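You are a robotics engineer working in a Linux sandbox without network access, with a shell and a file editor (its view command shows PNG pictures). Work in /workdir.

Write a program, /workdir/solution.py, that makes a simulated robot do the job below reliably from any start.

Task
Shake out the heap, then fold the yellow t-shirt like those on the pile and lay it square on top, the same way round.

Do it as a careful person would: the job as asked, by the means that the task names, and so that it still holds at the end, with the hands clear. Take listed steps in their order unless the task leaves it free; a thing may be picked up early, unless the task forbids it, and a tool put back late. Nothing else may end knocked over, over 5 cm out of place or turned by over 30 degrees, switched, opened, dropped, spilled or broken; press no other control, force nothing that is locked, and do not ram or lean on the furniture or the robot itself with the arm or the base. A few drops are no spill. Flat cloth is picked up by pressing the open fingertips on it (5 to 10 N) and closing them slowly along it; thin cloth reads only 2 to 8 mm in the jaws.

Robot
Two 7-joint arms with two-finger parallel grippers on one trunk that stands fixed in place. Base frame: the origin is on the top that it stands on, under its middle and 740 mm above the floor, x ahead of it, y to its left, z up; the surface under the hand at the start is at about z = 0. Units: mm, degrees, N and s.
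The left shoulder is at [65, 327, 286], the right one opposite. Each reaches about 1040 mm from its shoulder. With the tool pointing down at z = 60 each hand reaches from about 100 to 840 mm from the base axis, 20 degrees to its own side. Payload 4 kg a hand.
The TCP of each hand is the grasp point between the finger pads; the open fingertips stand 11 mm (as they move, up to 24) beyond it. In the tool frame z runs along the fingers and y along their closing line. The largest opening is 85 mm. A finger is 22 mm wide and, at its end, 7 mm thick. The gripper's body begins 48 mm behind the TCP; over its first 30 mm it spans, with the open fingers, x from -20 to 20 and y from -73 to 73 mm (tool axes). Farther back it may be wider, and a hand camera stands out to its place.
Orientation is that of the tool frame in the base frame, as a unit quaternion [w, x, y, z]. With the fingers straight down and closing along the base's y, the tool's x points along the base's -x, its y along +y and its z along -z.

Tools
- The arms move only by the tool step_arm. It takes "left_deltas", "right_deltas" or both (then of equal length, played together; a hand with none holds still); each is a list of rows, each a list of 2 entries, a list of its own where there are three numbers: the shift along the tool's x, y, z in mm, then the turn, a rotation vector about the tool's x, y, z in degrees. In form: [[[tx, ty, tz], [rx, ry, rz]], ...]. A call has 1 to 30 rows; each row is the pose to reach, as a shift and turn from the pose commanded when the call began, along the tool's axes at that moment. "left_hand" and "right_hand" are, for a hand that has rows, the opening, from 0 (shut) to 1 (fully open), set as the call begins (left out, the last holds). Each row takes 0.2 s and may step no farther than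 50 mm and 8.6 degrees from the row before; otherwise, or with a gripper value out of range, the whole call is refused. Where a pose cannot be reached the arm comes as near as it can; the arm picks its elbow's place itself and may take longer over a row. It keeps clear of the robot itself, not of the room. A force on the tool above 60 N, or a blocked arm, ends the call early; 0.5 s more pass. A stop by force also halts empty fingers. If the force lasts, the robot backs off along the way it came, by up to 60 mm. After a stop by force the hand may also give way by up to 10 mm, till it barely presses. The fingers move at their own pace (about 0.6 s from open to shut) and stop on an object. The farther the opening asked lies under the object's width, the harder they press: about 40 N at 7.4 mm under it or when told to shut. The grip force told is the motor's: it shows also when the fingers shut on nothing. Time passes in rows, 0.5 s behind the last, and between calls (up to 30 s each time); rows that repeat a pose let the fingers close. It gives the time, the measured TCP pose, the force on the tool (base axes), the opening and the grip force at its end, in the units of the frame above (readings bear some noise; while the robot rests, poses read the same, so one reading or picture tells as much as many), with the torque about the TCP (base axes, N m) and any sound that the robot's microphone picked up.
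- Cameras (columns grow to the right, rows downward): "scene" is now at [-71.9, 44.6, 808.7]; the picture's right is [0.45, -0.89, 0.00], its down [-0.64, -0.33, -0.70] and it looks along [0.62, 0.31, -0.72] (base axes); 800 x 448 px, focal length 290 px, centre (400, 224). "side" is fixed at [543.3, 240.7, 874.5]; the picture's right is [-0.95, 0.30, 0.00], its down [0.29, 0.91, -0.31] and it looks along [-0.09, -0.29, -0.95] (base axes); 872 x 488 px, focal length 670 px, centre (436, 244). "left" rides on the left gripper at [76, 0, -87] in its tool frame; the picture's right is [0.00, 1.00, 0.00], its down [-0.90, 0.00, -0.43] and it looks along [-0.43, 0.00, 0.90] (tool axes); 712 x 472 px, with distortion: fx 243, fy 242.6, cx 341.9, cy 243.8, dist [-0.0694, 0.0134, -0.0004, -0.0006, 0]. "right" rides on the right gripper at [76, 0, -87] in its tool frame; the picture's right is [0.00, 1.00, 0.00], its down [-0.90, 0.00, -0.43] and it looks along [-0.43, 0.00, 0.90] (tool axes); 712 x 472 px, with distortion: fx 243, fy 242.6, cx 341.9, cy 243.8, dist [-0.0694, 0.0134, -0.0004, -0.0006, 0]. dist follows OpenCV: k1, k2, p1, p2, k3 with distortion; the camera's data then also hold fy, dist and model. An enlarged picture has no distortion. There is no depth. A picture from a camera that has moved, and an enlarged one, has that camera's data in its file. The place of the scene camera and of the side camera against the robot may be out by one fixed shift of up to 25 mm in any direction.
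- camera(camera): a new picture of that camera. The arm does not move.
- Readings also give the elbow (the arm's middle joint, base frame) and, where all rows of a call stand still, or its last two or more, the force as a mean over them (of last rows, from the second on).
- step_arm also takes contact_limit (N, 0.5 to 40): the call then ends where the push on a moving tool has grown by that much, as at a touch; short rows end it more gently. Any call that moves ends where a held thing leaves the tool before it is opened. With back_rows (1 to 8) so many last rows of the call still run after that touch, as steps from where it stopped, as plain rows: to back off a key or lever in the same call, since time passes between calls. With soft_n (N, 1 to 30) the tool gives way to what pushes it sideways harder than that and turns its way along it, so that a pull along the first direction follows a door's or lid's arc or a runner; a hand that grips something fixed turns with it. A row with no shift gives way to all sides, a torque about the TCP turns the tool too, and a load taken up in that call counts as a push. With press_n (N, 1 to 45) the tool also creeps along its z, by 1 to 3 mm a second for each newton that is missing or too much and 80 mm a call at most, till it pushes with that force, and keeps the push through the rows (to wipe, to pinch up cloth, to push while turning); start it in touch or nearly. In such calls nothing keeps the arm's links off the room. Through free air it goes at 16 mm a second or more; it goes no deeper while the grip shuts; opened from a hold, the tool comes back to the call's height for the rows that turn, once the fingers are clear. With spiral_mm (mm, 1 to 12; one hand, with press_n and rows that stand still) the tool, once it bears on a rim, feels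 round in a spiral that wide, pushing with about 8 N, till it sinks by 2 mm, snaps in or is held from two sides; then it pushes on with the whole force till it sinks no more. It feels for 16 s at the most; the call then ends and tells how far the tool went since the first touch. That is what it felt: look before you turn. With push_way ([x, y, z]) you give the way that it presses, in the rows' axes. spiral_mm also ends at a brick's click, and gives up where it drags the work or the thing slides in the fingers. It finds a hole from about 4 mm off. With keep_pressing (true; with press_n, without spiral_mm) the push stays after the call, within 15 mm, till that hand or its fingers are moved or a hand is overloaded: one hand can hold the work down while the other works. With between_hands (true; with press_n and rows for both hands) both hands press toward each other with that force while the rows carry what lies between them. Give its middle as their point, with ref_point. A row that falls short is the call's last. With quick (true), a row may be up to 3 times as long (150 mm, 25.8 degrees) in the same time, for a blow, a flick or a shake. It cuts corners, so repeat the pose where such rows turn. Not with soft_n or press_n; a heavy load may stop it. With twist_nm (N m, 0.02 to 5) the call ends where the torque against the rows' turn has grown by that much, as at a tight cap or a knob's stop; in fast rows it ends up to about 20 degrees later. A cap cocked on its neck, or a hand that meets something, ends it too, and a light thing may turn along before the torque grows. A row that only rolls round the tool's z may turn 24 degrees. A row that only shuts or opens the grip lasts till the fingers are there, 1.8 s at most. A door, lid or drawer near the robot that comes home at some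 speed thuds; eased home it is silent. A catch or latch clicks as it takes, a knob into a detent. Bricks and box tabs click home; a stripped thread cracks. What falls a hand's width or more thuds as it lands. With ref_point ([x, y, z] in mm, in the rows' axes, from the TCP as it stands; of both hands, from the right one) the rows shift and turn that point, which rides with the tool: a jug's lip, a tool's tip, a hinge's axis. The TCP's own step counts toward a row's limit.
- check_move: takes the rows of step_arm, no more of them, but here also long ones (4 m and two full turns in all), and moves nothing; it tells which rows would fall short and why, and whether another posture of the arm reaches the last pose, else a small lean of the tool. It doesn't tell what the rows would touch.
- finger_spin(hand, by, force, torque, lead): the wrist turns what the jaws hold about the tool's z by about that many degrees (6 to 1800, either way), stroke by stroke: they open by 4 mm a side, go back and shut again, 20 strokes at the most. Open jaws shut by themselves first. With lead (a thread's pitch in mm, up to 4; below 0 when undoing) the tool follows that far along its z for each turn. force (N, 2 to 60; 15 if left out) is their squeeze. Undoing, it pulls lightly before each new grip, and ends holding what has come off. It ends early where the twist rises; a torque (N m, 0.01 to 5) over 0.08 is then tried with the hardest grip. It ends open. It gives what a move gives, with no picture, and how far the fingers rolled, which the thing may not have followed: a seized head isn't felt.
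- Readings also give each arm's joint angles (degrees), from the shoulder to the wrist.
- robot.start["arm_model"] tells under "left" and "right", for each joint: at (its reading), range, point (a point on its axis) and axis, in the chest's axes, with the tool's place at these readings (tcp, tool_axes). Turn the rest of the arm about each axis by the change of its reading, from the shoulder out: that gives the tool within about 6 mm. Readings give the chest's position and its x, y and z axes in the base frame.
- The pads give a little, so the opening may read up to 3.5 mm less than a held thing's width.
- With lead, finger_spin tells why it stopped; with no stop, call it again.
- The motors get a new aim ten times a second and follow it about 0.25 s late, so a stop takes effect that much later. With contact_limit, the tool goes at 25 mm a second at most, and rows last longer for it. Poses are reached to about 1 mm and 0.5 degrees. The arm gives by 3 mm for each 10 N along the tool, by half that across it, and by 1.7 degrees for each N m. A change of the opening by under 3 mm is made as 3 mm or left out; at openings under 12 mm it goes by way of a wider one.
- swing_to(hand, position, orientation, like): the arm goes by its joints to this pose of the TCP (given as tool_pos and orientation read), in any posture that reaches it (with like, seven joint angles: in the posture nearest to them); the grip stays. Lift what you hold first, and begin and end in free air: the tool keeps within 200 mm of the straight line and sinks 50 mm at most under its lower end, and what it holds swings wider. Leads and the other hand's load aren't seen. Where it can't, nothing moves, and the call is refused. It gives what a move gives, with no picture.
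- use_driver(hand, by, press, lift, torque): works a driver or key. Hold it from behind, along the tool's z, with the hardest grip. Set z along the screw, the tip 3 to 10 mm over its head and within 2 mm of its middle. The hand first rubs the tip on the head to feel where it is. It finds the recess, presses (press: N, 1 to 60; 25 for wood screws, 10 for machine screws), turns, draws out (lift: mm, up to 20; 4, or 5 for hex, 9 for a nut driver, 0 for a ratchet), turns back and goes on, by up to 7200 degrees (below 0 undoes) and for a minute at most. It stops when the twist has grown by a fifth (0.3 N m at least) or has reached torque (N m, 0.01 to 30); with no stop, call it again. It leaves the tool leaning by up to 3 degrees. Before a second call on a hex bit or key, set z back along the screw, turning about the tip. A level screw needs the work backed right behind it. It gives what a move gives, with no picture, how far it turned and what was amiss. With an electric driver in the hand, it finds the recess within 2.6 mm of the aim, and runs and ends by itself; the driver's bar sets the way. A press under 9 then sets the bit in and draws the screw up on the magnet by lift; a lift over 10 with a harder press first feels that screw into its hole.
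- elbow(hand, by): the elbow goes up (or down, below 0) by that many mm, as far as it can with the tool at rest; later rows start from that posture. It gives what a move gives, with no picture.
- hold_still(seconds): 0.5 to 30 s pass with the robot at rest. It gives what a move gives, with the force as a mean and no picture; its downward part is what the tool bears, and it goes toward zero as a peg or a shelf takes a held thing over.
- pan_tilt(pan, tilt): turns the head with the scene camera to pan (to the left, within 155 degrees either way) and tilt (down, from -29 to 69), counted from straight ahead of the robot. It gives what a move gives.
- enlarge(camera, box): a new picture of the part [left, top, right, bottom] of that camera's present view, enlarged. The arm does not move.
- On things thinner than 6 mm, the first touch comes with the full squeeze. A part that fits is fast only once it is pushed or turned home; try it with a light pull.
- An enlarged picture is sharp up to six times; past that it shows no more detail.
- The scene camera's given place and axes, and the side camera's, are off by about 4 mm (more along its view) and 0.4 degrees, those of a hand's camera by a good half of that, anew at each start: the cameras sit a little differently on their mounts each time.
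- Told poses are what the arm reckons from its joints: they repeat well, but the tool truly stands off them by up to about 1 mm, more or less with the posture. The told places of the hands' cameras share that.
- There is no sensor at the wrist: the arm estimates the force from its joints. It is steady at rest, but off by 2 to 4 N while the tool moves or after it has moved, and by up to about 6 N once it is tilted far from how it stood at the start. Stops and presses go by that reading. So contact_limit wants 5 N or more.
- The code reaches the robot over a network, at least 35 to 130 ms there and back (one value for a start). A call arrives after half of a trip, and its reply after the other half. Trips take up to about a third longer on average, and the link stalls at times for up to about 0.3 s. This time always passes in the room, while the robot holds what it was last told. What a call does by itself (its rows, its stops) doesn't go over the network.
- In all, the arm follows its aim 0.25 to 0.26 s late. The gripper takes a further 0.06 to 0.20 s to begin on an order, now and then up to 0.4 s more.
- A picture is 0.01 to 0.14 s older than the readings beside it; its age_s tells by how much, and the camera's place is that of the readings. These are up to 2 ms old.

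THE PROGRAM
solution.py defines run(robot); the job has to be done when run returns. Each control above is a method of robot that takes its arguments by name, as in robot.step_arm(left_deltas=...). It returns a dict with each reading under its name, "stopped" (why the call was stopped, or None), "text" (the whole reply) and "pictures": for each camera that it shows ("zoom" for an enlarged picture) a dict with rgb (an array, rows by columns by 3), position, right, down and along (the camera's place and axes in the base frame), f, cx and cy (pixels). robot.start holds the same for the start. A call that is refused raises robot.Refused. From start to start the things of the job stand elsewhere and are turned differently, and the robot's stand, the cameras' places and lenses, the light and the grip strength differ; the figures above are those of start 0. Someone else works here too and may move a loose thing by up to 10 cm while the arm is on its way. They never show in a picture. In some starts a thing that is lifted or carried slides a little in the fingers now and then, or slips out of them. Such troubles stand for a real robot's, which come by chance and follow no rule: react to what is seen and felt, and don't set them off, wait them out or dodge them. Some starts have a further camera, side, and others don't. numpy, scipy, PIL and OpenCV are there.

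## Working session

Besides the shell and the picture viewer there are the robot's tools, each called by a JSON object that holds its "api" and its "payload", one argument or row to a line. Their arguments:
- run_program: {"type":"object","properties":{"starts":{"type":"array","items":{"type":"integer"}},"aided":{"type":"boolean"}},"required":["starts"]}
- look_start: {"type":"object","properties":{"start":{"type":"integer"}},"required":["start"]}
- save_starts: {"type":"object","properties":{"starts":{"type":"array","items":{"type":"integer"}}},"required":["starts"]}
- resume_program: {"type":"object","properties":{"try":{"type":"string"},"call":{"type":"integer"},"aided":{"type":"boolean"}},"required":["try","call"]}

Start 0 reads:
time: 0.0
left_tool_pos: [427.2, 335.7, 351.1]
left_orientation: [0.0, -0.001, 1.0, 0.0]
left_ft_force: [0.0, 0.0, 0.0]
left_moment: [0.0, 0.0, 0.0]
left_grip_width: 85.2
left_grip_force: 0.1
left_joint angles: [122.5, -43.0, 72.2, 91.6, 41.4, 100.8, 133.2]
left_elbow: [219.8, 563.1, 597.9]
right_tool_pos: [448.8, -98.8, 282.3]
right_orientation: [0.0, -0.002, 1.0, -0.001]
right_ft_force: [0.0, 0.0, 0.0]
right_moment: [0.0, 0.0, 0.0]
right_grip_width: 85.2
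right_grip_force: 0.0
right_joint angles: [12.1, 23.5, -27.5, 84.4, 11.0, 74.9, 139.6]
right_elbow: [223.1, -301.0, 673.0]
chest position: [0.0, -0.1, 285.9]
chest axes: [[1.0, 0.0004, 0.0], [-0.0004, 1.0, 0.0], [0.0, 0.0, 1.0]]
head pan, tilt: [26.9, 45.9]
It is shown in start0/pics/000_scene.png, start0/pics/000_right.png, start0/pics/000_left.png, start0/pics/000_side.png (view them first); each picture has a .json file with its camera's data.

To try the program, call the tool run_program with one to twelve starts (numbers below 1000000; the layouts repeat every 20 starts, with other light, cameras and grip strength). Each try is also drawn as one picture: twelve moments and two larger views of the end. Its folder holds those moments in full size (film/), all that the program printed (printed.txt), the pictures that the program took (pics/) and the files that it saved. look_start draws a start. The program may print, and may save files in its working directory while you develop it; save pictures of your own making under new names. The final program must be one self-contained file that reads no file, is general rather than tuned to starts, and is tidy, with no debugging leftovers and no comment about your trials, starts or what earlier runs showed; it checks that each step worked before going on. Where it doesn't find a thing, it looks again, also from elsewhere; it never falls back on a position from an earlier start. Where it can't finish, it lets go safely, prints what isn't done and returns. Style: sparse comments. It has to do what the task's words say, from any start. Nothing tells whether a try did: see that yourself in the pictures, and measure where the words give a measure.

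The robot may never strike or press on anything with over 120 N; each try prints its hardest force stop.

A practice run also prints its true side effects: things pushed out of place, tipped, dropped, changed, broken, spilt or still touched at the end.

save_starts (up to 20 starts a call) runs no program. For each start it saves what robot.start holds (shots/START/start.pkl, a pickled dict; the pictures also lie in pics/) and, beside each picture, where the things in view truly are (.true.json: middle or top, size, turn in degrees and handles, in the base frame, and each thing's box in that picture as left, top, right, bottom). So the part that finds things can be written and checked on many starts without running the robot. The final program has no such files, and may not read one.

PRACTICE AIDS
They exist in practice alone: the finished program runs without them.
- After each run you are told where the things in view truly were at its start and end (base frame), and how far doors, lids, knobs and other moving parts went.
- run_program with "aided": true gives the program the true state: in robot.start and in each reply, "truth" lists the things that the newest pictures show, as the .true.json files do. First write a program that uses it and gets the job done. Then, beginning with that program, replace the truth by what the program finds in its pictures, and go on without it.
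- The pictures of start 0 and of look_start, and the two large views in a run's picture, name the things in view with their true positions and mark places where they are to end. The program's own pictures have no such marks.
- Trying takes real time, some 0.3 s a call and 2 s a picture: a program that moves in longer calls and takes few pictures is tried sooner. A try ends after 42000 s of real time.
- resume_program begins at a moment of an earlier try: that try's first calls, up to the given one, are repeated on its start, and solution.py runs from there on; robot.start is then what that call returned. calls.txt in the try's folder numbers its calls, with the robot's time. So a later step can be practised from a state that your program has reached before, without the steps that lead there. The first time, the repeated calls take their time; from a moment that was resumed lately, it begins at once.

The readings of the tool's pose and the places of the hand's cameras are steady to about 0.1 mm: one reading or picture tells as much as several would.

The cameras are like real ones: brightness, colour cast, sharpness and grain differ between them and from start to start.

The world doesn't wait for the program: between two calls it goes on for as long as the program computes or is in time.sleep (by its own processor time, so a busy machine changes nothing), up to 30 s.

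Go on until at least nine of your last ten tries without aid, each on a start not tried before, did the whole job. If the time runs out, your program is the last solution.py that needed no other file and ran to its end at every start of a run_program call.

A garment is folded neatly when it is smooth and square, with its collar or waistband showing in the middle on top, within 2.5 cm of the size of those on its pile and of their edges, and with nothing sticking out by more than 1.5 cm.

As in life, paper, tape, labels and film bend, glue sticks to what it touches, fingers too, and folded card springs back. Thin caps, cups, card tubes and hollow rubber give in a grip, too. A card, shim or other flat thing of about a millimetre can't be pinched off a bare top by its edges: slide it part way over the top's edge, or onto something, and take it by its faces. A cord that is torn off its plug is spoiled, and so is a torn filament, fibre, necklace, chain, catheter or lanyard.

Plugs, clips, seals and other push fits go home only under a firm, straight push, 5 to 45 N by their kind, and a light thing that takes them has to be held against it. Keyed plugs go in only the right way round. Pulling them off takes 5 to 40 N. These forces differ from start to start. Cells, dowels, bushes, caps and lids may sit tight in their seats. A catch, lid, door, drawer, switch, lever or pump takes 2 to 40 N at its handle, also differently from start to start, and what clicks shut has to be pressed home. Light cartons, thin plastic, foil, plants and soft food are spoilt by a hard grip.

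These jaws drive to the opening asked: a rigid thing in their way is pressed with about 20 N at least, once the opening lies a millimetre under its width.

```bash
cd /workdir; ls -laR . | head -50; nproc; free -g; python3 -c "import cv2, scipy, numpy; print(cv2.__version__, scipy.__version__, numpy.__version__)"; pip list 2>/dev/null
```

```text
.:
total 16
drwxr-xr-x  4 agent agent 4096 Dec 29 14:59 .
drwxr-xr-x 22 root  root  4096 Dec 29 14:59 ..
drwxr-xr-x  2 agent agent 4096 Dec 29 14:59 pics
drwxr-xr-x  3 agent agent 4096 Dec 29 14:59 start0

./pics:
total 8
drwxr-xr-x 2 agent agent 4096 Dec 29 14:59 .
drwxr-xr-x 4 agent agent 4096 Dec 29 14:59 ..

./start0:
total 12
drwxr-xr-x 3 agent agent 4096 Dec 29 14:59 .
drwxr-xr-x 4 agent agent 4096 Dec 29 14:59 ..
drwxr-xr-x 2 agent agent 4096 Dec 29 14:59 pics

./start0/pics:
total 2216
drwxr-xr-x 2 agent agent   4096 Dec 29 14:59 .
drwxr-xr-x 3 agent agent   4096 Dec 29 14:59 ..
-rw-r--r-- 1 agent agent    271 Jan  1  1970 000_left.json
-rw-r--r-- 1 agent agent 457690 Jan  1  1970 000_left.png
-rw-r--r-- 1 agent agent    273 Jan  1  1970 000_right.json
-rw-r--r-- 1 agent agent 478374 Jan  1  1970 000_right.png
-rw-r--r-- 1 agent agent    193 Jan  1  1970 000_scene.json
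-rw-r--r-- 1 agent agent 621305 Jan  1  1970 000_scene.png
-rw-r--r-- 1 agent agent    192 Jan  1  1970 000_side.json
-rw-r--r-- 1 agent agent 682289 Jan  1  1970 000_side.png
2
               total        used        free      shared  buff/cache   available
Mem:               3           0           3           0           0           3
Swap:              0           0           0
4.12.0 1.16.1 2.3.5
```

View /workdir/start0/pics/000_scene.png

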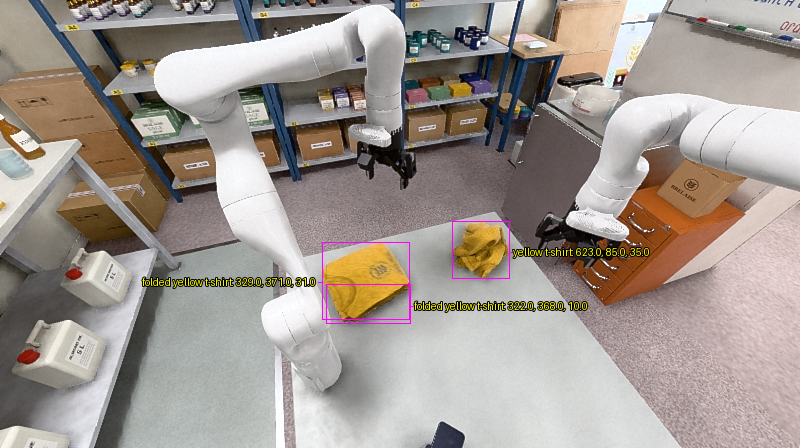

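View /workdir/start0/pics/000_side.png

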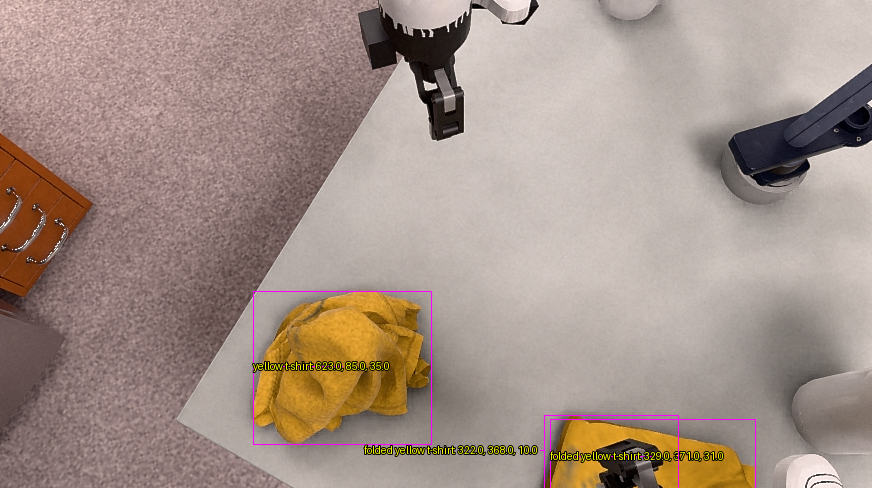

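View /workdir/start0/pics/000_left.png

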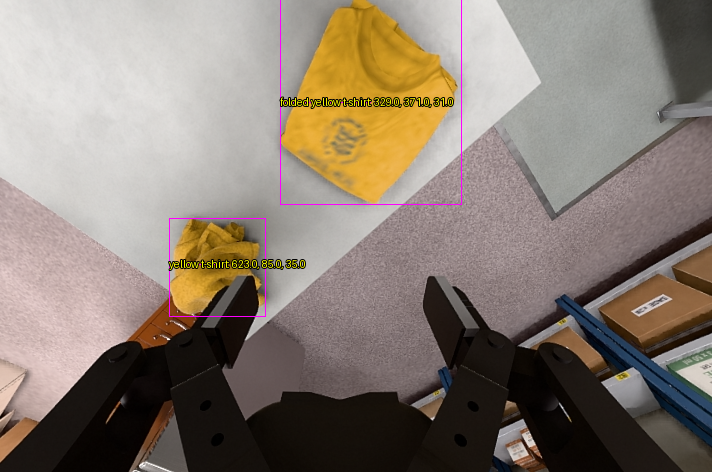

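View /workdir/start0/pics/000_right.png

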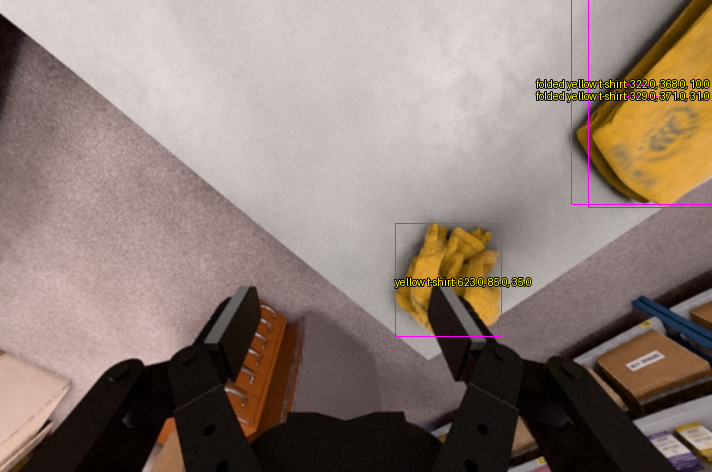

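{"api": "save_starts", "payload": {
  "starts": [0,1,2,3,4,5,6,7,8,9,10,11,12,13,14,15,16,17,18,19]
}}

```text
shots/0: start.pkl, pics/000_scene.true.json, pics/000_right.true.json, pics/000_left.true.json, pics/000_side.true.json
shots/1: start.pkl, pics/000_scene.true.json, pics/000_right.true.json, pics/000_left.true.json, pics/000_side.true.json
shots/2: start.pkl, pics/000_scene.true.json, pics/000_right.true.json, pics/000_left.true.json, pics/000_side.true.json
shots/3: start.pkl, pics/000_scene.true.json, pics/000_right.true.json, pics/000_left.true.json, pics/000_side.true.json
shots/4: start.pkl, pics/000_scene.true.json, pics/000_right.true.json, pics/000_left.true.json, pics/000_side.true.json
shots/5: start.pkl, pics/000_scene.true.json, pics/000_right.true.json, pics/000_left.true.json, pics/000_side.true.json
shots/6: start.pkl, pics/000_scene.true.json, pics/000_right.true.json, pics/000_left.true.json, pics/000_side.true.json
shots/7: start.pkl, pics/000_scene.true.json, pics/000_right.true.json, pics/000_left.true.json, pics/000_side.true.json
shots/8: start.pkl, pics/000_scene.true.json, pics/000_right.true.json, pics/000_left.true.json, pics/000_side.true.json
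shots/9: start.pkl, pics/000_scene.true.json, pics/000_right.true.json, pics/000_left.true.json, pics/000_side.true.json
shots/10: start.pkl, pics/000_scene.true.json, pics/000_right.true.json, pics/000_left.true.json, pics/000_side.true.json
shots/11: start.pkl, pics/000_scene.true.json, pics/000_right.true.json, pics/000_left.true.json, pics/000_side.true.json
shots/12: start.pkl, pics/000_scene.true.json, pics/000_right.true.json, pics/000_left.true.json, pics/000_side.true.json
shots/13: start.pkl, pics/000_scene.true.json, pics/000_right.true.json, pics/000_left.true.json, pics/000_side.true.json
shots/14: start.pkl, pics/000_scene.true.json, pics/000_right.true.json, pics/000_left.true.json, pics/000_side.true.json
shots/15: start.pkl, pics/000_scene.true.json, pics/000_right.true.json, pics/000_left.true.json, pics/000_side.true.json
shots/16: start.pkl, pics/000_scene.true.json, pics/000_right.true.json, pics/000_left.true.json, pics/000_side.true.json
shots/17: start.pkl, pics/000_scene.true.json, pics/000_right.true.json, pics/000_left.true.json, pics/000_side.true.json
shots/18: start.pkl, pics/000_scene.true.json, pics/000_right.true.json, pics/000_left.true.json, pics/000_side.true.json
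shots/19: start.pkl, pics/000_scene.true.json, pics/000_right.true.json, pics/000_left.true.json, pics/000_side.true.json
```

```bash
cd /workdir; cat start0/pics/*.json; ls shots shots/0 shots/0/pics; cat shots/0/pics/*.true.json; python3 -c "
import pickle
s=pickle.load(open('shots/0/start.pkl','rb'))
for k,v in s.items():
    if k!='pictures': print(k,':',v)
for k,v in s['pictures'].items(): print(k,{a:(b if a!='rgb' else b.shape) for a,b in v.items()})
"; which gcc g++ cc; python3 --version; python3 -c "import numba"; python3 -c "import torch"; python3 -c "import sklearn"; python3 -c "import matplotlib"; python3 -c "import mujoco"
```

```text
{"position": [351.7, 334.5, 438.3], "right": [-0.0018, 1.0, 0.0016], "down": [0.9027, 0.001, 0.4303], "along": [0.4303, 0.0023, -0.9027], "f": 243.0, "cx": 341.9, "cy": 243.8, "fy": 242.6, "dist": [-0.0694, 0.0134, -0.0004, -0.0006, 0], "model": "radial", "age_s": 0.037}{"position": [372.5, -98.6, 369.6], "right": [-0.0027, 1.0, -0.0004], "down": [0.9026, 0.0027, 0.4305], "along": [0.4305, 0.0008, -0.9026], "f": 243.0, "cx": 341.9, "cy": 243.8, "fy": 242.6, "dist": [-0.0694, 0.0134, -0.0004, -0.0006, 0], "model": "radial", "age_s": 0.042}{"position": [-71.9, 44.6, 808.7], "right": [0.4526, -0.8917, 0.0], "down": [-0.6405, -0.3251, -0.6957], "along": [0.6204, 0.3149, -0.7183], "f": 290.4, "cx": 400.0, "cy": 224.0, "age_s": 0.04}{"position": [543.3, 240.7, 874.5], "right": [-0.9539, 0.3, 0.0], "down": [0.2855, 0.9076, -0.3079], "along": [-0.0924, -0.2937, -0.9514], "f": 670.4, "cx": 436.0, "cy": 244.0, "age_s": 0.068}shots:
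0
1
10
11
12
13
14
15
16
17
18
19
2
3
4
5
6
7
8
9

shots/0:
pics
start.pkl

shots/0/pics:
000_left.json
000_left.png
000_left.true.json
000_right.json
000_right.png
000_right.true.json
000_scene.json
000_scene.png
000_scene.true.json
000_side.json
000_side.png
000_side.true.json
{"time_s": 0.0, "things": [{"name": "yellow t-shirt", "centre": [623.0, 85.0, 35.0], "corners": [[743.0, 129.0, 4.0], [527.0, 145.0, 11.0], [510.0, 43.0, 7.0], [666.0, 3.0, 10.0]], "top_z": 128.0, "own_corners": [[676.0, 146.0, 2.0], [643.0, 75.0, 1.0], [535.0, 133.0, 1.0], [717.0, 88.0, 3.0]], "lies_open": 0.18, "neck": [525.0, 44.0, 2.0], "box": [169, 218, 265, 316]}, {"name": "folded yellow t-shirt", "centre": [329.0, 371.0, 31.0], "size": [215.0, 244.0, 21.0], "yaw": 59.0, "tilt": 0, "foot_top_z": [21.0, 41.0], "box": [280, -5, 461, 204]}, {"name": "folded yellow t-shirt", "centre": [322.0, 368.0, 10.0], "size": [215.0, 244.0, 21.0], "yaw": 57.0, "tilt": 0, "foot_top_z": [-2.0, 22.0]}]}{"time_s": 0.0, "things": [{"name": "yellow t-shirt", "centre": [623.0, 85.0, 35.0], "corners": [[743.0, 129.0, 4.0], [527.0, 145.0, 11.0], [510.0, 43.0, 7.0], [666.0, 3.0, 10.0]], "top_z": 128.0, "own_corners": [[676.0, 146.0, 2.0], [643.0, 75.0, 1.0], [535.0, 133.0, 1.0], [717.0, 88.0, 3.0]], "lies_open": 0.18, "neck": [525.0, 44.0, 2.0], "box": [395, 223, 501, 336]}, {"name": "folded yellow t-shirt", "centre": [329.0, 371.0, 31.0], "size": [215.0, 244.0, 21.0], "yaw": 59.0, "tilt": 0, "foot_top_z": [21.0, 41.0], "box": [588, -12, 726, 207]}, {"name": "folded yellow t-shirt", "centre": [322.0, 368.0, 10.0], "size": [215.0, 244.0, 21.0], "yaw": 57.0, "tilt": 0, "foot_top_z": [-2.0, 22.0], "box": [571, -13, 727, 204]}]}{"time_s": 0.0, "things": [{"name": "yellow t-shirt", "centre": [623.0, 85.0, 35.0], "corners":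 [[743.0, 129.0, 4.0], [527.0, 145.0, 11.0], [510.0, 43.0, 7.0], [666.0, 3.0, 10.0]], "top_z": 128.0, "own_corners": [[676.0, 146.0, 2.0], [643.0, 75.0, 1.0], [535.0, 133.0, 1.0], [717.0, 88.0, 3.0]], "lies_open": 0.18, "neck": [525.0, 44.0, 2.0], "box": [452, 221, 509, 278]}, {"name": "folded yellow t-shirt", "centre": [329.0, 371.0, 31.0], "size": [215.0, 244.0, 21.0], "yaw": 59.0, "tilt": 0, "foot_top_z": [21.0, 41.0], "box": [322, 242, 409, 319]}, {"name": "folded yellow t-shirt", "centre": [322.0, 368.0, 10.0], "size": [215.0, 244.0, 21.0], "yaw": 57.0, "tilt": 0, "foot_top_z": [-2.0, 22.0], "box": [326, 284, 410, 323]}]}{"time_s": 0.0, "things": [{"name": "yellow t-shirt", "centre": [623.0, 85.0, 35.0], "corners": [[743.0, 129.0, 4.0], [527.0, 145.0, 11.0], [510.0, 43.0, 7.0], [666.0, 3.0, 10.0]], "top_z": 128.0, "own_corners": [[676.0, 146.0, 2.0], [643.0, 75.0, 1.0], [535.0, 133.0, 1.0], [717.0, 88.0, 3.0]], "lies_open": 0.18, "neck": [525.0, 44.0, 2.0], "box": [253, 291, 431, 444]}, {"name": "folded yellow t-shirt", "centre": [329.0, 371.0, 31.0], "size": [215.0, 244.0, 21.0], "yaw": 59.0, "tilt": 0, "foot_top_z": [21.0, 41.0], "box": [550, 419, 755, 488]}, {"name": "folded yellow t-shirt", "centre": [322.0, 368.0, 10.0], "size": [215.0, 244.0, 21.0], "yaw": 57.0, "tilt": 0, "foot_top_z": [-2.0, 22.0], "box": [544, 415, 678, 488]}]}stopped : None
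text : time: 0.0
left_tool_pos: [427.2, 335.7, 351.1]
left_orientation: [0.0, -0.001, 1.0, 0.0]
left_ft_force: [0.0, 0.0, 0.0]
left_moment: [0.0, 0.0, 0.0]
left_grip_width: 85.2
left_grip_force: 0.1
left_joint angles: [122.5, -43.0, 72.2, 91.6, 41.4, 100.8, 133.2]
left_elbow: [219.8, 563.1, 597.9]
right_tool_pos: [448.8, -98.8, 282.3]
right_orientation: [0.0, -0.002, 1.0, -0.001]
right_ft_force: [0.0, 0.0, 0.0]
right_moment: [0.0, 0.0, 0.0]
right_grip_width: 85.2
right_grip_force: 0.0
right_joint angles: [12.1, 23.5, -27.5, 84.4, 11.0, 74.9, 139.6]
right_elbow: [223.1, -301.0, 673.0]
chest position: [0.0, -0.1, 285.9]
chest axes: [[1.0, 0.0004, 0.0], [-0.0004, 1.0, 0.0], [0.0, 0.0, 1.0]]
head pan, tilt: [26.9, 45.9]
time : 0.0
left_tool_pos : [427.2, 335.7, 351.1]
left_orientation : [0.0, -0.001, 1.0, 0.0]
left_ft_force : [0.0, 0.0, 0.0]
left_moment : [0.0, 0.0, 0.0]
left_grip_width : 85.2
left_grip_force : 0.1
left_joint angles : [122.5, -43.0, 72.2, 91.6, 41.4, 100.8, 133.2]
left_elbow : [219.8, 563.1, 597.9]
right_tool_pos : [448.8, -98.8, 282.3]
right_orientation : [0.0, -0.002, 1.0, -0.001]
right_ft_force : [0.0, 0.0, 0.0]
right_moment : [0.0, 0.0, 0.0]
right_grip_width : 85.2
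right_grip_force : 0.0
right_joint angles : [12.1, 23.5, -27.5, 84.4, 11.0, 74.9, 139.6]
right_elbow : [223.1, -301.0, 673.0]
chest position : [0.0, -0.1, 285.9]
chest axes : [[1.0, 0.0004, 0.0], [-0.0004, 1.0, 0.0], [0.0, 0.0, 1.0]]
head pan, tilt : [26.9, 45.9]
arm_model : {'left': {'at': [122.46, -43.04, 72.24, 91.64, 41.44, 100.83, 133.16], 'range': [[-175.0, 175.0], [-126.0, 126.0], [-175.0, 175.0], [2.0, 145.0], [-175.0, 175.0], [-117.0, 117.0], [-175.0, 175.0]], 'point': [[60.0, 330.0, -128.3], [64.5, 327.1, 0.0], [147.0, 444.8, 153.8], [220.0, 563.3, 311.7], [356.3, 411.5, 354.9], [427.5, 335.6, 374.7], [427.3, 335.6, 207.2]], 'axis': [[0.0, 0.0, -1.0], [0.8438, -0.5367, 0.0], [0.3663, 0.5759, 0.7309], [0.6309, 0.4236, -0.65], [0.6732, -0.7154, 0.1872], [0.7282, 0.6854, 0.0003], [-0.0003, 0.0007, -1.0]], 'slides': [False, False, False, False, False, False, False], 'tcp': [427.3, 335.7, 65.2], 'tool_axes': [[-1.0, -0.0019, 0.0003], [-0.0019, 1.0, 0.0007], [-0.0003, 0.0007, -1.0]]}, 'right': {'at': [12.12, 23.46, -27.5, 84.39, 11.03, 74.88, 139.6], 'range': [[-175.0, 175.0], [-126.0, 126.0], [-175.0, 175.0], [2.0, 145.0], [-175.0, 175.0], [-117.0, 117.0], [-175.0, 175.0]], 'point': [[60.0, -330.0, -128.3], [61.1, -335.3, 0.0], [144.3, -323.9, 193.0], [222.4, -301.3, 387.2], [371.4, -165.6, 333.8], [449.0, -99.0, 306.1], [448.8, -99.0, 138.7]], 'axis': [[0.0, 0.0, 1.0], [-0.21, 0.9777, 0.0], [-0.3892, -0.0836, -0.9174], [-0.6005, 0.7782, 0.1838], [-0.7333, -0.6276, 0.2617], [-0.6504, 0.7596, -0.0008], [0.0002, 0.0012, 1.0]], 'slides': [False, False, False, False, False, False, False], 'tcp': [448.8, -99.2, -3.4], 'tool_axes': [[-1.0, -0.0029, 0.0002], [-0.0029, 1.0, -0.0012], [-0.0002, -0.0012, -1.0]]}}
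scene {'position': array([-71.9,  44.6, 808.7]), 'right': array([ 0.4526, -0.8917,  0.    ]), 'down': array([-0.6405, -0.3251, -0.6957]), 'along': array([ 0.6204,  0.3149, -0.7183]), 'f': 290.4, 'cx': 400.0, 'cy': 224.0, 'age_s': 0.04, 'rgb': (448, 800, 3)}
right {'position': array([372.5, -98.6, 369.6]), 'right': array([-2.7e-03,  1.0e+00, -4.0e-04]), 'down': array([0.9026, 0.0027, 0.4305]), 'along': array([ 4.305e-01,  8.000e-04, -9.026e-01]), 'f': 243.0, 'cx': 341.9, 'cy': 243.8, 'fy': 242.6, 'dist': array([-0.0694,  0.0134, -0.0004, -0.0006,  0.    ]), 'model': 'radial', 'age_s': 0.042, 'rgb': (472, 712, 3)}
left {'position': array([351.7, 334.5, 438.3]), 'right': array([-0.0018,  1.    ,  0.0016]), 'down': array([0.9027, 0.001 , 0.4303]), 'along': array([ 0.4303,  0.0023, -0.9027]), 'f': 243.0, 'cx': 341.9, 'cy': 243.8, 'fy': 242.6, 'dist': array([-0.0694,  0.0134, -0.0004, -0.0006,  0.    ]), 'model': 'radial', 'age_s': 0.037, 'rgb': (472, 712, 3)}
side {'position': array([543.3, 240.7, 874.5]), 'right': array([-0.9539,  0.3   ,  0.    ]), 'down': array([ 0.2855,  0.9076, -0.3079]), 'along': array([-0.0924, -0.2937, -0.9514]), 'f': 670.4, 'cx': 436.0, 'cy': 244.0, 'age_s': 0.068, 'rgb': (488, 872, 3)}
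Python 3.13.15which: no gcc in (/usr/local/sbin:/usr/local/bin:/usr/sbin:/usr/bin:/sbin:/bin)
which: no g++ in (/usr/local/sbin:/usr/local/bin:/usr/sbin:/usr/bin:/sbin:/bin)
which: no cc in (/usr/local/sbin:/usr/local/bin:/usr/sbin:/usr/bin:/sbin:/bin)
Traceback (most recent call last):
  File "<string>", line 1, in <module>
    import numba
ModuleNotFoundError: No module named 'numba'
Traceback (most recent call last):
  File "<string>", line 1, in <module>
    import torch
ModuleNotFoundError: No module named 'torch'
Traceback (most recent call last):
  File "<string>", line 1, in <module>
    import sklearn
ModuleNotFoundError: No module named 'sklearn'
Traceback (most recent call last):
  File "<string>", line 1, in <module>
    import matplotlib
ModuleNotFoundError: No module named 'matplotlib'
```

View /workdir/v/a.png

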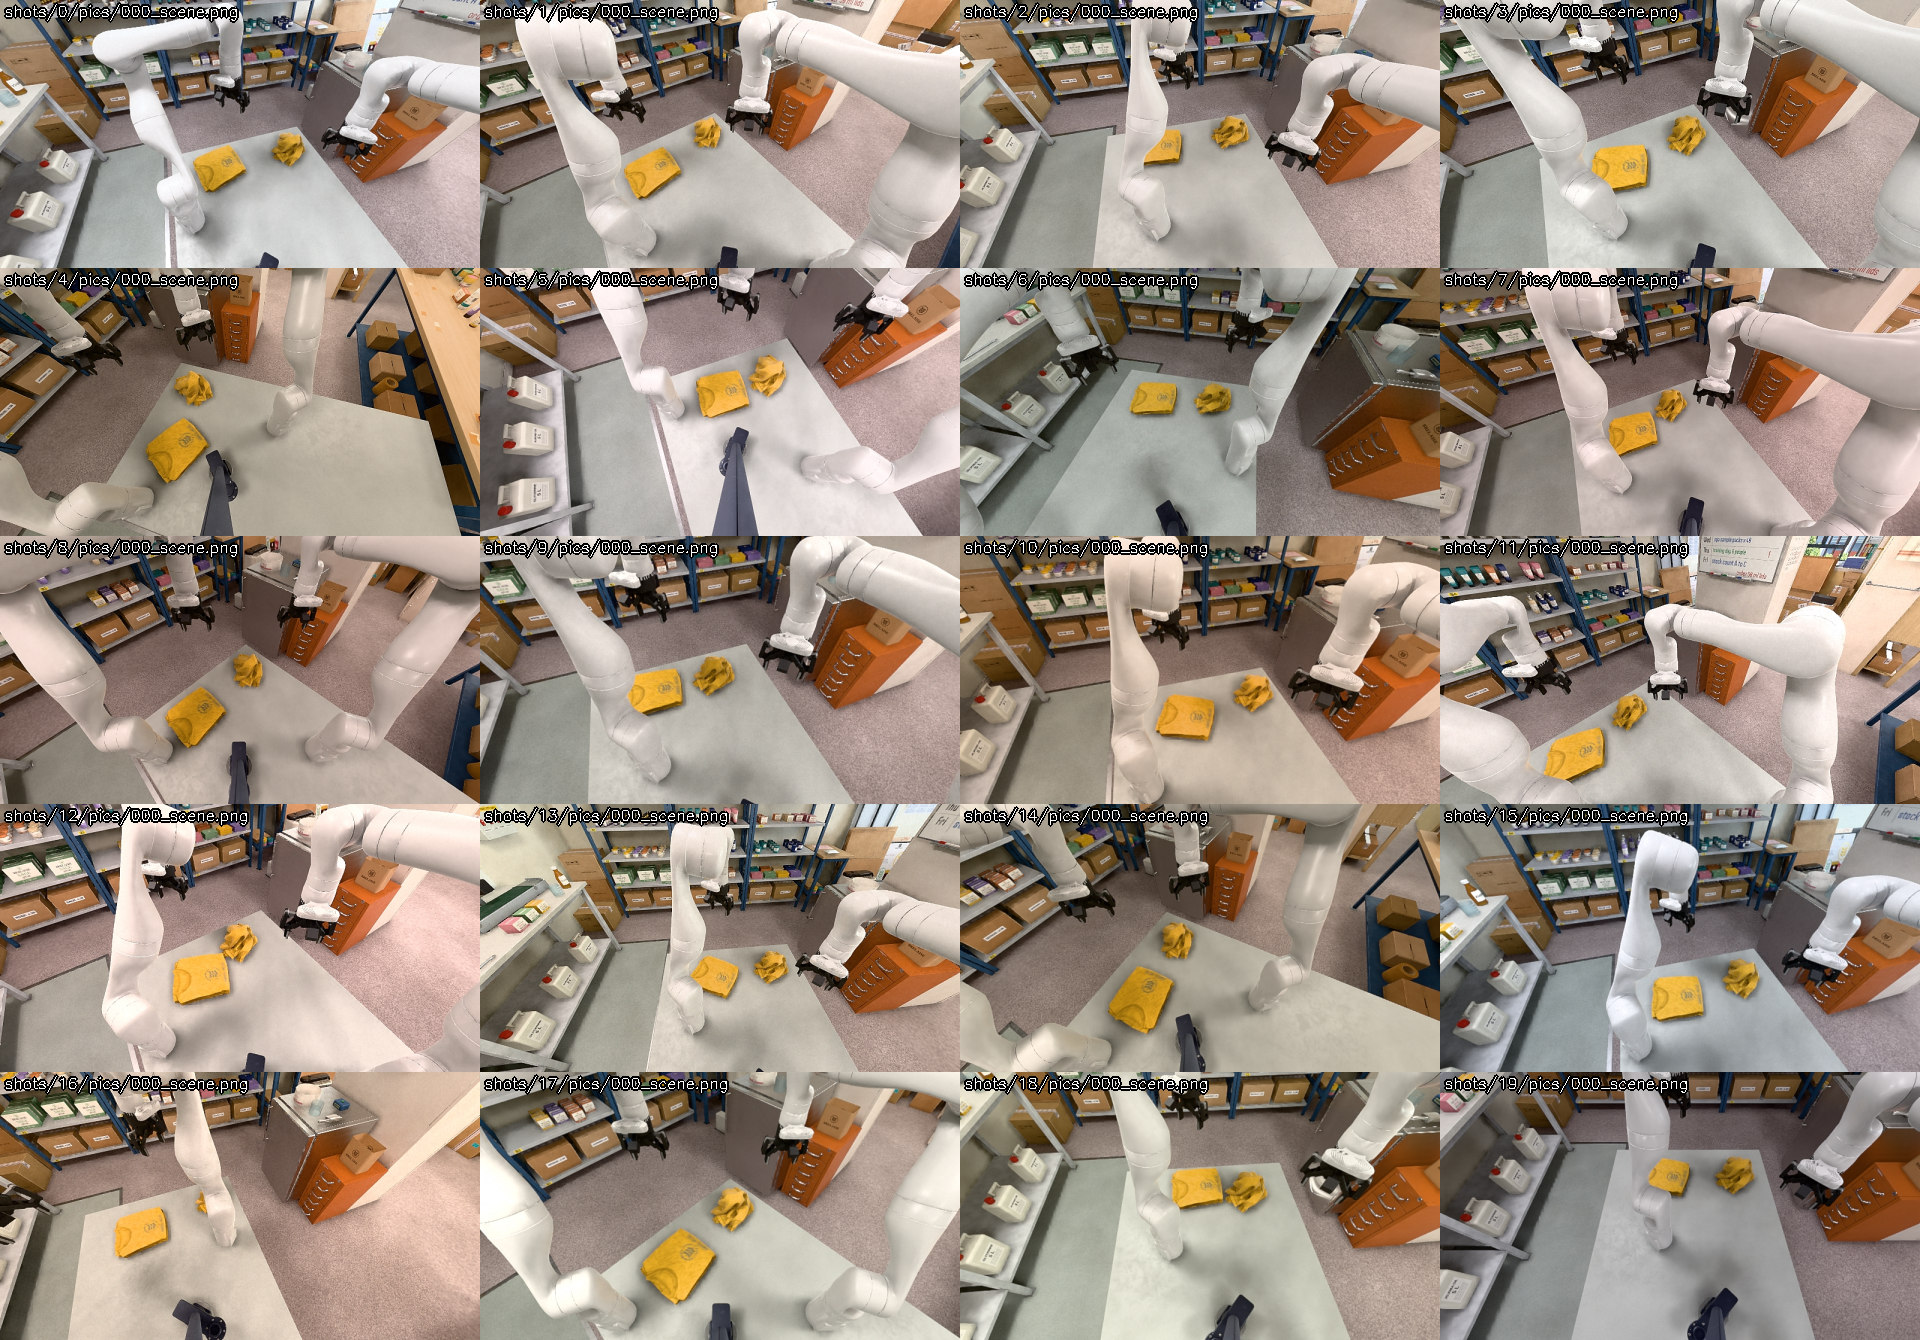

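```bash
cd /workdir; cat > tools/geo.py <<'E'
import numpy as np, cv2, json
def loadpic(base):
    p=json.load(open(base+'.json')); p['rgb']=cv2.imread(base+'.png')[:,:,::-1].copy()
    for k in('position','right','down','along'): p[k]=np.array(p[k],float)
    return p
def project(p,P):
    d=np.asarray(P,float)-p['position']
    z=d@p['along']; zz=np.maximum(z,1e-3); x=d@p['right']/zz; y=d@p['down']/zz
    ok=z>10
    if p.get('dist') is not None:
        k1,k2,p1,p2,k3=p['dist']; r=x*x+y*y; s=1+r*(k1+r*(k2+r*k3))
        ok&=r<4
        x,y=x*s+2*p1*x*y+p2*(r+2*x*x), y*s+p1*(r+2*y*y)+2*p2*x*y
    u=p['cx']+p['f']*x; v=p['cy']+p.get('fy',p['f'])*y
    return np.where(ok,u,-1e4),np.where(ok,v,-1e4)
def ortho(p,x0,x1,y0,y1,res,z=0):
    xs=np.arange(x1,x0,-res); ys=np.arange(y1,y0,-res)
    X,Y=np.meshgrid(xs,ys,indexing='ij')
    u,v=project(p,np.stack([X,Y,np.full_like(X,z,dtype=float)],-1))
    return cv2.remap(p['rgb'],(u-.5).astype(np.float32),(v-.5).astype(np.float32),cv2.INTER_LINEAR)
E
python3 - <<'E'
import sys; sys.path.insert(0,'tools')
from geo import *; from sheet import sheet
import pickle
ims=[]
for i in range(20):
    s=pickle.load(open(f'shots/{i}/start.pkl','rb'))
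    o=ortho(s['pictures']['scene'],-600,1000,-1000,1000,4)[:,:,::-1].copy()
    f=lambda x,y:(int((1000-y)/4),int((1000-x)/4))
    for x,y in[(0,0),(60,330),(60,-330)]: cv2.circle(o,f(x,y),12,(0,0,255),1)
    cv2.circle(o,f(0,0),210,(0,255,255),1)
    ims.append(o)
cv2.imwrite('v/a.png',sheet(ims,4,500,list(range(20))))
E
```

```text
(no output)
```

View /workdir/v/a.png

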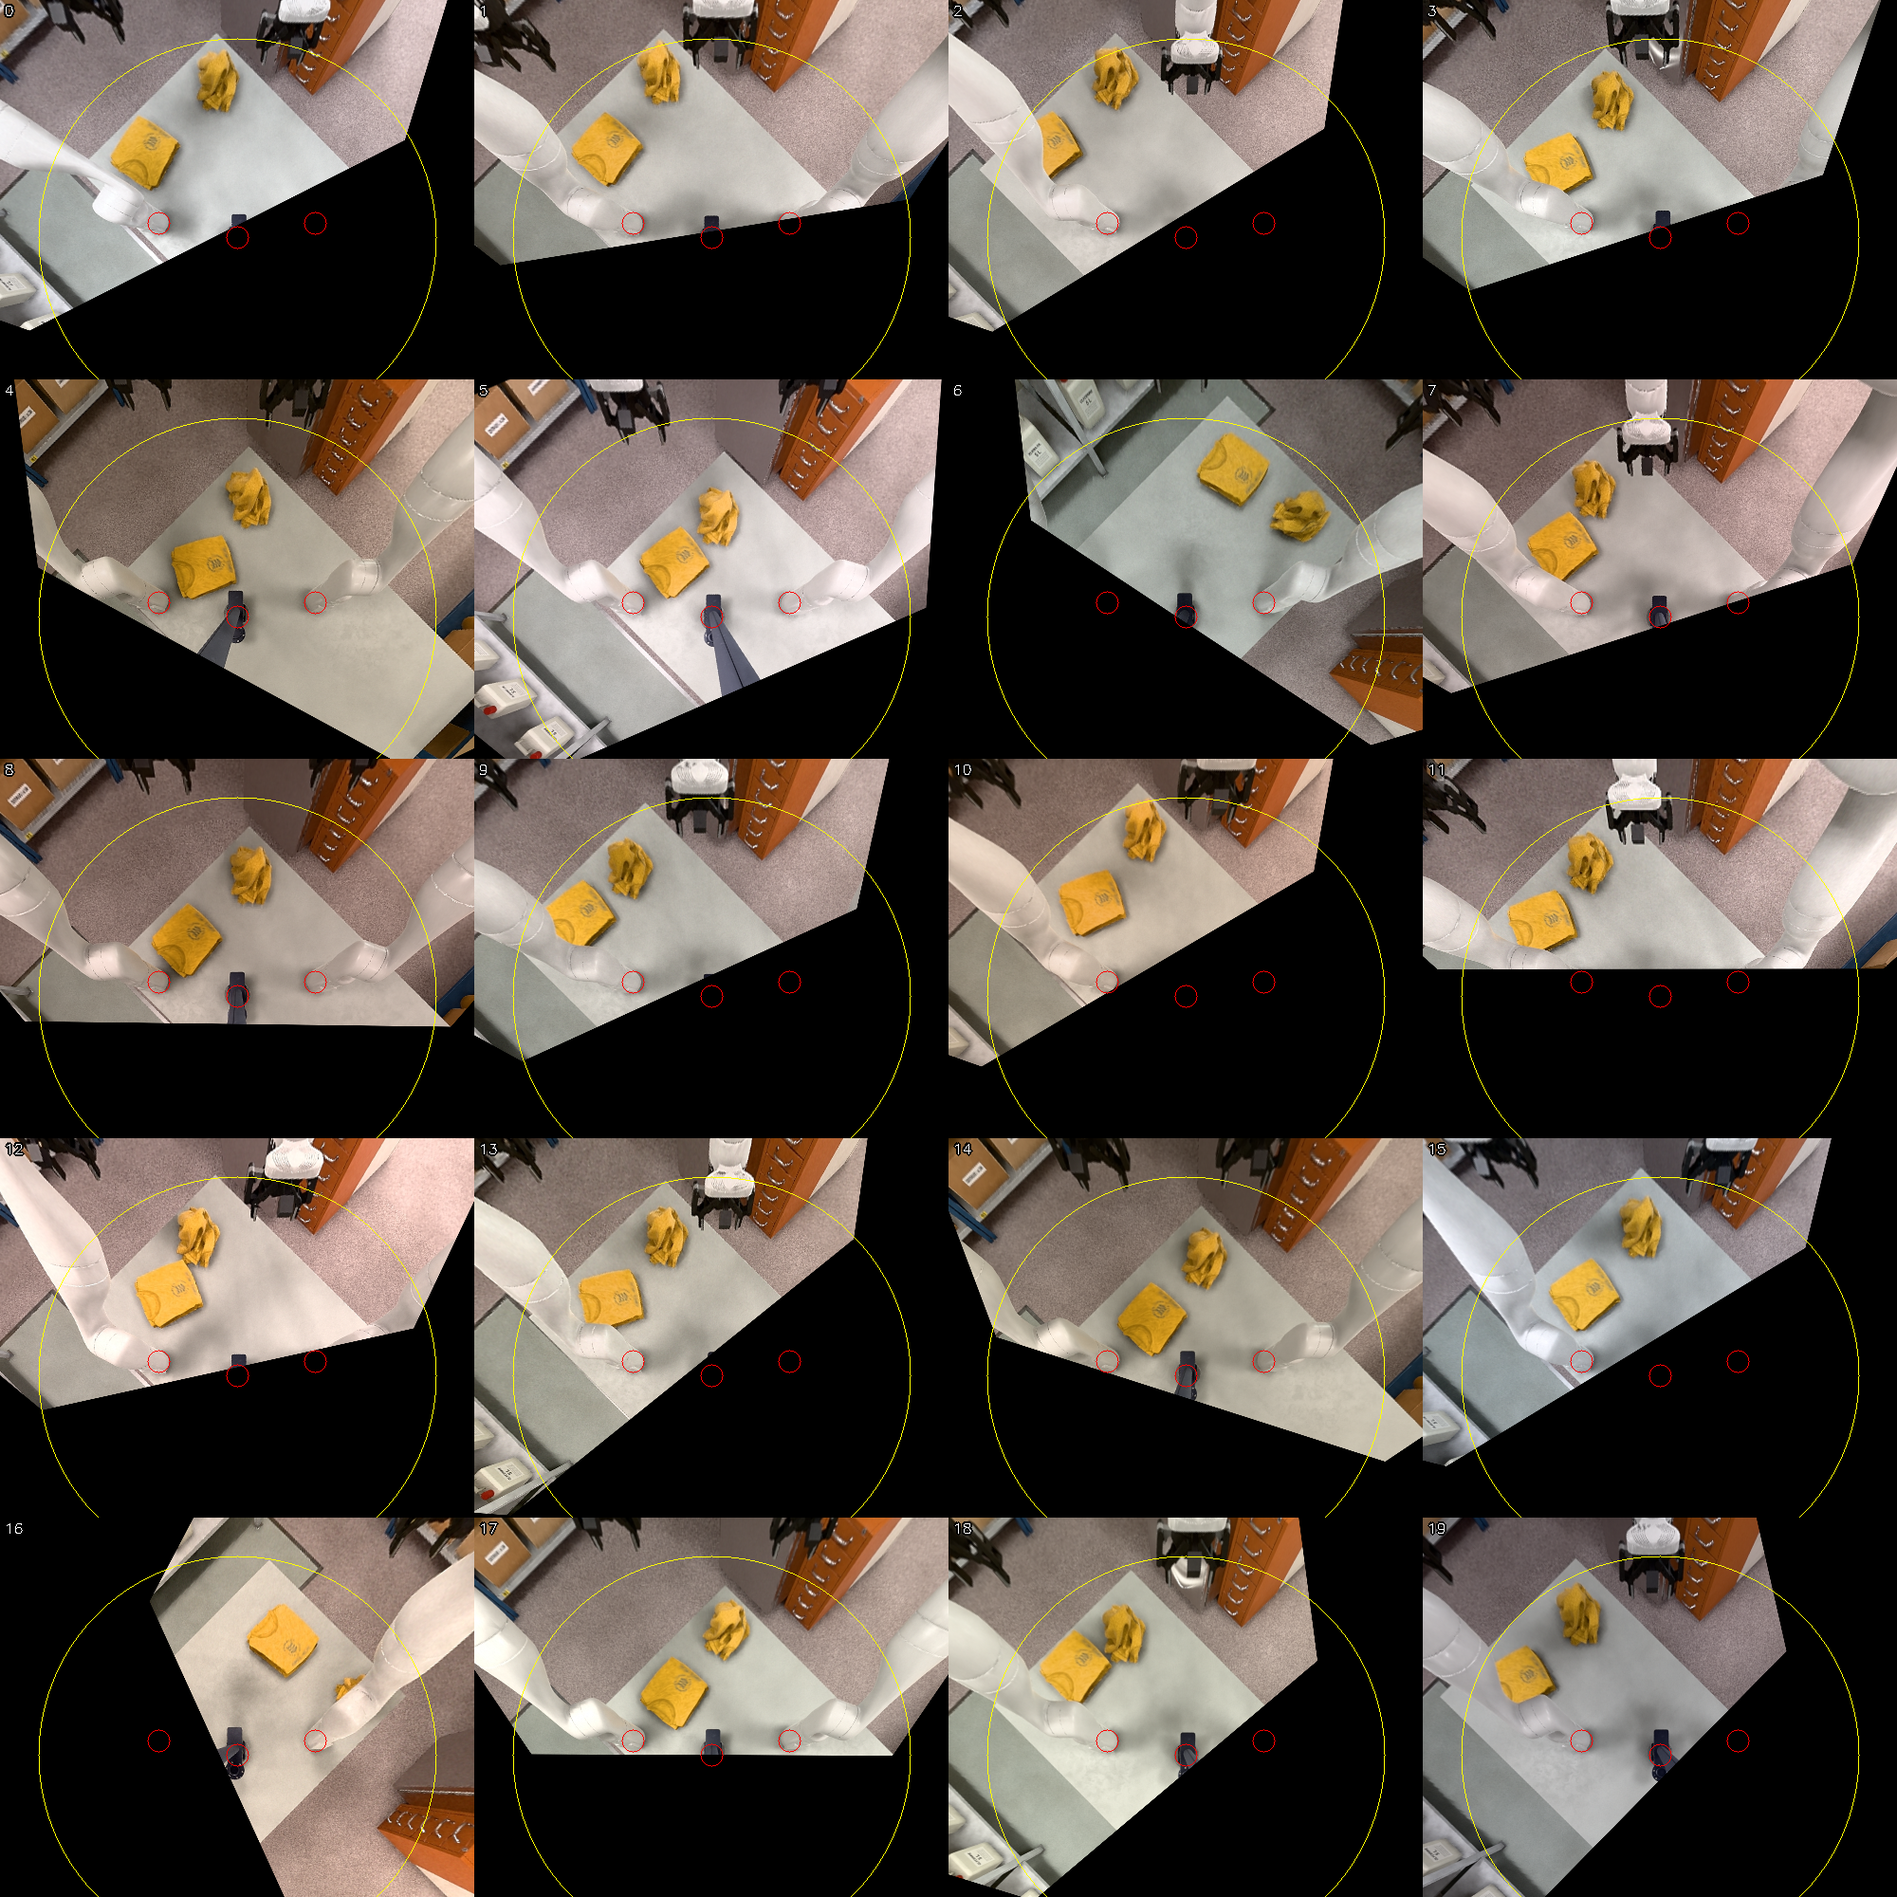

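```bash
cd /workdir; cat > solution.py <<'E'
import numpy as np, cv2, pickle
from scipy.spatial.transform import Rotation as Rot, Slerp

def down(yaw=0.0):
    return Rot.from_euler('z', yaw, degrees=True) * Rot.from_quat([0, 1, 0, 0])

class Bot:
    def __init__(s, robot):
        s.r = robot; s.last = robot.start; s.cmd = {}
        for h in ('left', 'right'): s.sync(h)
    def sync(s, h):
        q = s.last[h + '_orientation']
        s.cmd[h] = (np.array(s.last[h + '_tool_pos'], float), Rot.from_quat([q[1], q[2], q[3], q[0]]))
    def go(s, step=45, grip={}, **goals):
        n = 1
        for h, (p, R) in goals.items():
            p0, R0 = s.cmd[h]
            n = max(n, int(np.ceil(np.linalg.norm(p - p0) / step)), int(np.ceil(np.degrees((R0.inv() * R).magnitude()) / 8)))
        a = {}
        for h, (p, R) in goals.items():
            p0, R0 = s.cmd[h]
            a[h + '_deltas'] = [[(R0.inv().apply(p - p0) * k / n).tolist(), ((R0.inv() * R).as_rotvec(degrees=True) * k / n).tolist()] for k in range(1, n + 1)]
            s.cmd[h] = (np.array(p, float), R)
            if h in grip: a[h + '_hand'] = grip[h]
        s.last = s.r.step_arm(**a)
        print(s.last['text'], list(s.last['pictures']))
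        return s.last

def run(robot):
    b = Bot(robot)
    print([m for m in dir(robot) if not m.startswith('_')])
    print(robot.start.get('truth'))
    b.go(left=(np.array([380, 371, 200.]), down()))
    r = robot.camera(camera='left'); print(r['text'], r.keys())
    r = robot.enlarge(camera='left', box=[170, 0, 520, 300]); print(r['text'], {k: v for k, v in r['pictures']['zoom'].items() if k != 'rgb'}, r['pictures']['zoom']['rgb'].shape)
    r = robot.enlarge(camera='side', box=[240, 280, 450, 460])
    r = robot.pan_tilt(pan=-30, tilt=69); print(r['text'])
    r = robot.camera(camera='scene')
    r = robot.pan_tilt(pan=-110, tilt=69)
    r = robot.camera(camera='scene')
    r = robot.pan_tilt(pan=0, tilt=60)
    r = robot.camera(camera='scene')
    b.go(right=(np.array([600, 85, 200.]), down()))
    r = robot.camera(camera='right')
    r = b.go(right=(np.array([623, 85, 60.]), down()))
    r = b.go(right=(np.array([623, 85, 60.]), down()), grip={'right': 0})
    r = b.go(right=(np.array([500, 0, 700.]), down()))
    r = robot.pan_tilt(pan=0, tilt=35)
    r = robot.camera(camera='scene'); print(r.get('truth'))
E
```

```text
(no output)
```

{"api": "run_program", "payload": {
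  "starts": [0],
  "aided": true
}}

```text
start 0: the program ran to its end; ended at 19 s after 17 calls; force stops 0; side effects: gift tee is still touched; picture: runs/002_start0/film.png
truly, at the start (base frame, mm): yellow t-shirt middle [623.0, 85.0, 35.0], its own corners (two of the hem, then the upper outer ends) [[676.0, 146.0, 2.0], [643.0, 75.0, 1.0], [535.0, 133.0, 1.0], [717.0, 88.0, 3.0]], the middle of its top edge [525.0, 44.0, 2.0], 18% lying open; folded yellow t-shirt middle [329.0, 371.0, 31.0], turned 59.0 degrees; folded yellow t-shirt middle [322.0, 368.0, 10.0], turned 57.0 degrees
truly, at the end (base frame, mm): yellow t-shirt middle [556.0, 42.0, 277.0], its own corners (two of the hem, then the upper outer ends) [[563.0, 77.0, 152.0], [579.0, 23.0, 249.0], [483.0, 55.0, 202.0], [605.0, -5.0, 115.0]], the middle of its top edge [462.0, 6.0, 271.0], 12% lying open; folded yellow t-shirt middle [329.0, 371.0, 31.0], turned 59.0 degrees; folded yellow t-shirt middle [322.0, 368.0, 10.0], turned 57.0 degrees
0], [0.0, 1.0, 0.0], [0.0, 0.0, 1.0]]
head pan, tilt: [0.0, 60.0] []
time: 15.3
left_tool_pos: [380.0, 370.8, 199.7]
left_orientation: [0.0, -0.001, 1.0, 0.0]
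left_ft_force: [-1.9, -1.9, 1.1]
left_mean force: [-1.91, -1.93, 1.09]
left_moment: [0.3, -0.19, 0.01]
left_grip_width: 85.2
left_grip_force: 0.1
left_joint angles: [114.1, -53.0, 76.3, 118.9, 51.5, 82.8, 124.8]
left_elbow: [204.9, 629.2, 544.1]
right_tool_pos: [623.0, 84.9, 60.0]
right_orientation: [0.0, 0.0, 1.0, -0.002]
right_ft_force: [0.3, 0.9, 1.1]
right_mean force: [0.28, 0.94, 0.48]
right_moment: [-0.25, 0.05, 0.11]
right_grip_width: 10.8
right_grip_force: 37.6
right_joint angles: [31.4, 70.5, -21.3, 32.8, 20.5, 78.9, 137.1]
right_elbow: [401.0, -129.0, 428.9]
right joints allow a turn about the tool's z of: [330.0, -40.0]
chest position: [0.0, -0.1, 285.9]
chest axes: [[1.0, 0.0, 0.0], [0.0, 1.0, 0.0], [0.0, 0.0, 1.0]]
head pan, tilt: [0.0, 60.0] []
time: 17.9
left_tool_pos: [380.0, 370.8, 199.7]
left_orientation: [0.0, -0.001, 1.0, 0.0]
left_ft_force: [-1.9, -2.0, 0.9]
left_moment: [0.32, -0.19, -0.01]
left_grip_width: 85.2
left_grip_force: 0.0
left_joint angles: [114.1, -53.0, 76.3, 118.9, 51.5, 82.8, 124.8]
left_elbow: [204.9, 629.2, 544.1]
right_tool_pos: [566.0, 45.0, 354.2]
right_orientation: [0.001, 0.0, 1.0, -0.001]
right_ft_force: [-0.4, 1.8, -0.9]
right_moment: [-0.31, -0.21, 0.12]
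right_grip_width: 10.5
right_grip_force: 37.1
right_joint angles: [36.0, 57.9, -20.6, 3.6, 20.1, 118.7, 142.7]
right_elbow: [351.1, -126.0, 511.1]
right hand out of reach, approached as far as the arm can: row 7 (row 7: joint 6 at its end (1 is at the shoulder); short by 4.0 mm and 0.0 degrees)
right joints allow a turn about the tool's z of: [310.0, -30.0]
chest position: [0.0, -0.1, 285.9]
chest axes: [[1.0, 0.0, 0.0], [0.0, 1.0, 0.0], [0.0, 0.0, 1.0]]
head pan, tilt: [0.0, 60.0] []
[{'name': 'yellow t-shirt', 'centre': [556.0, 42.0, 278.0], 'corners': [[633.0, 69.0, 264.0], [537.0, 117.0, 187.0], [446.0, 15.0, 288.0], [573.0, -56.0, 200.0]], 'top_z': 404.0, 'own_corners': [[563.0, 77.0, 152.0], [579.0, 23.0, 249.0], [483.0, 54.0, 202.0], [605.0, -5.0, 115.0]], 'lies_open': 0.12, 'neck': [462.0, 6.0, 271.0]}, {'name': 'folded yellow t-shirt', 'centre': [329.0, 371.0, 31.0], 'size': [215.0, 244.0, 21.0], 'yaw': 59.0, 'tilt': 0, 'foot_top_z': [21.0, 41.0]}, {'name': 'folded yellow t-shirt', 'centre': [322.0, 368.0, 10.0], 'size': [215.0, 244.0, 21.0], 'yaw': 57.0, 'tilt': 0, 'foot_top_z': [-2.0, 22.0]}]
```

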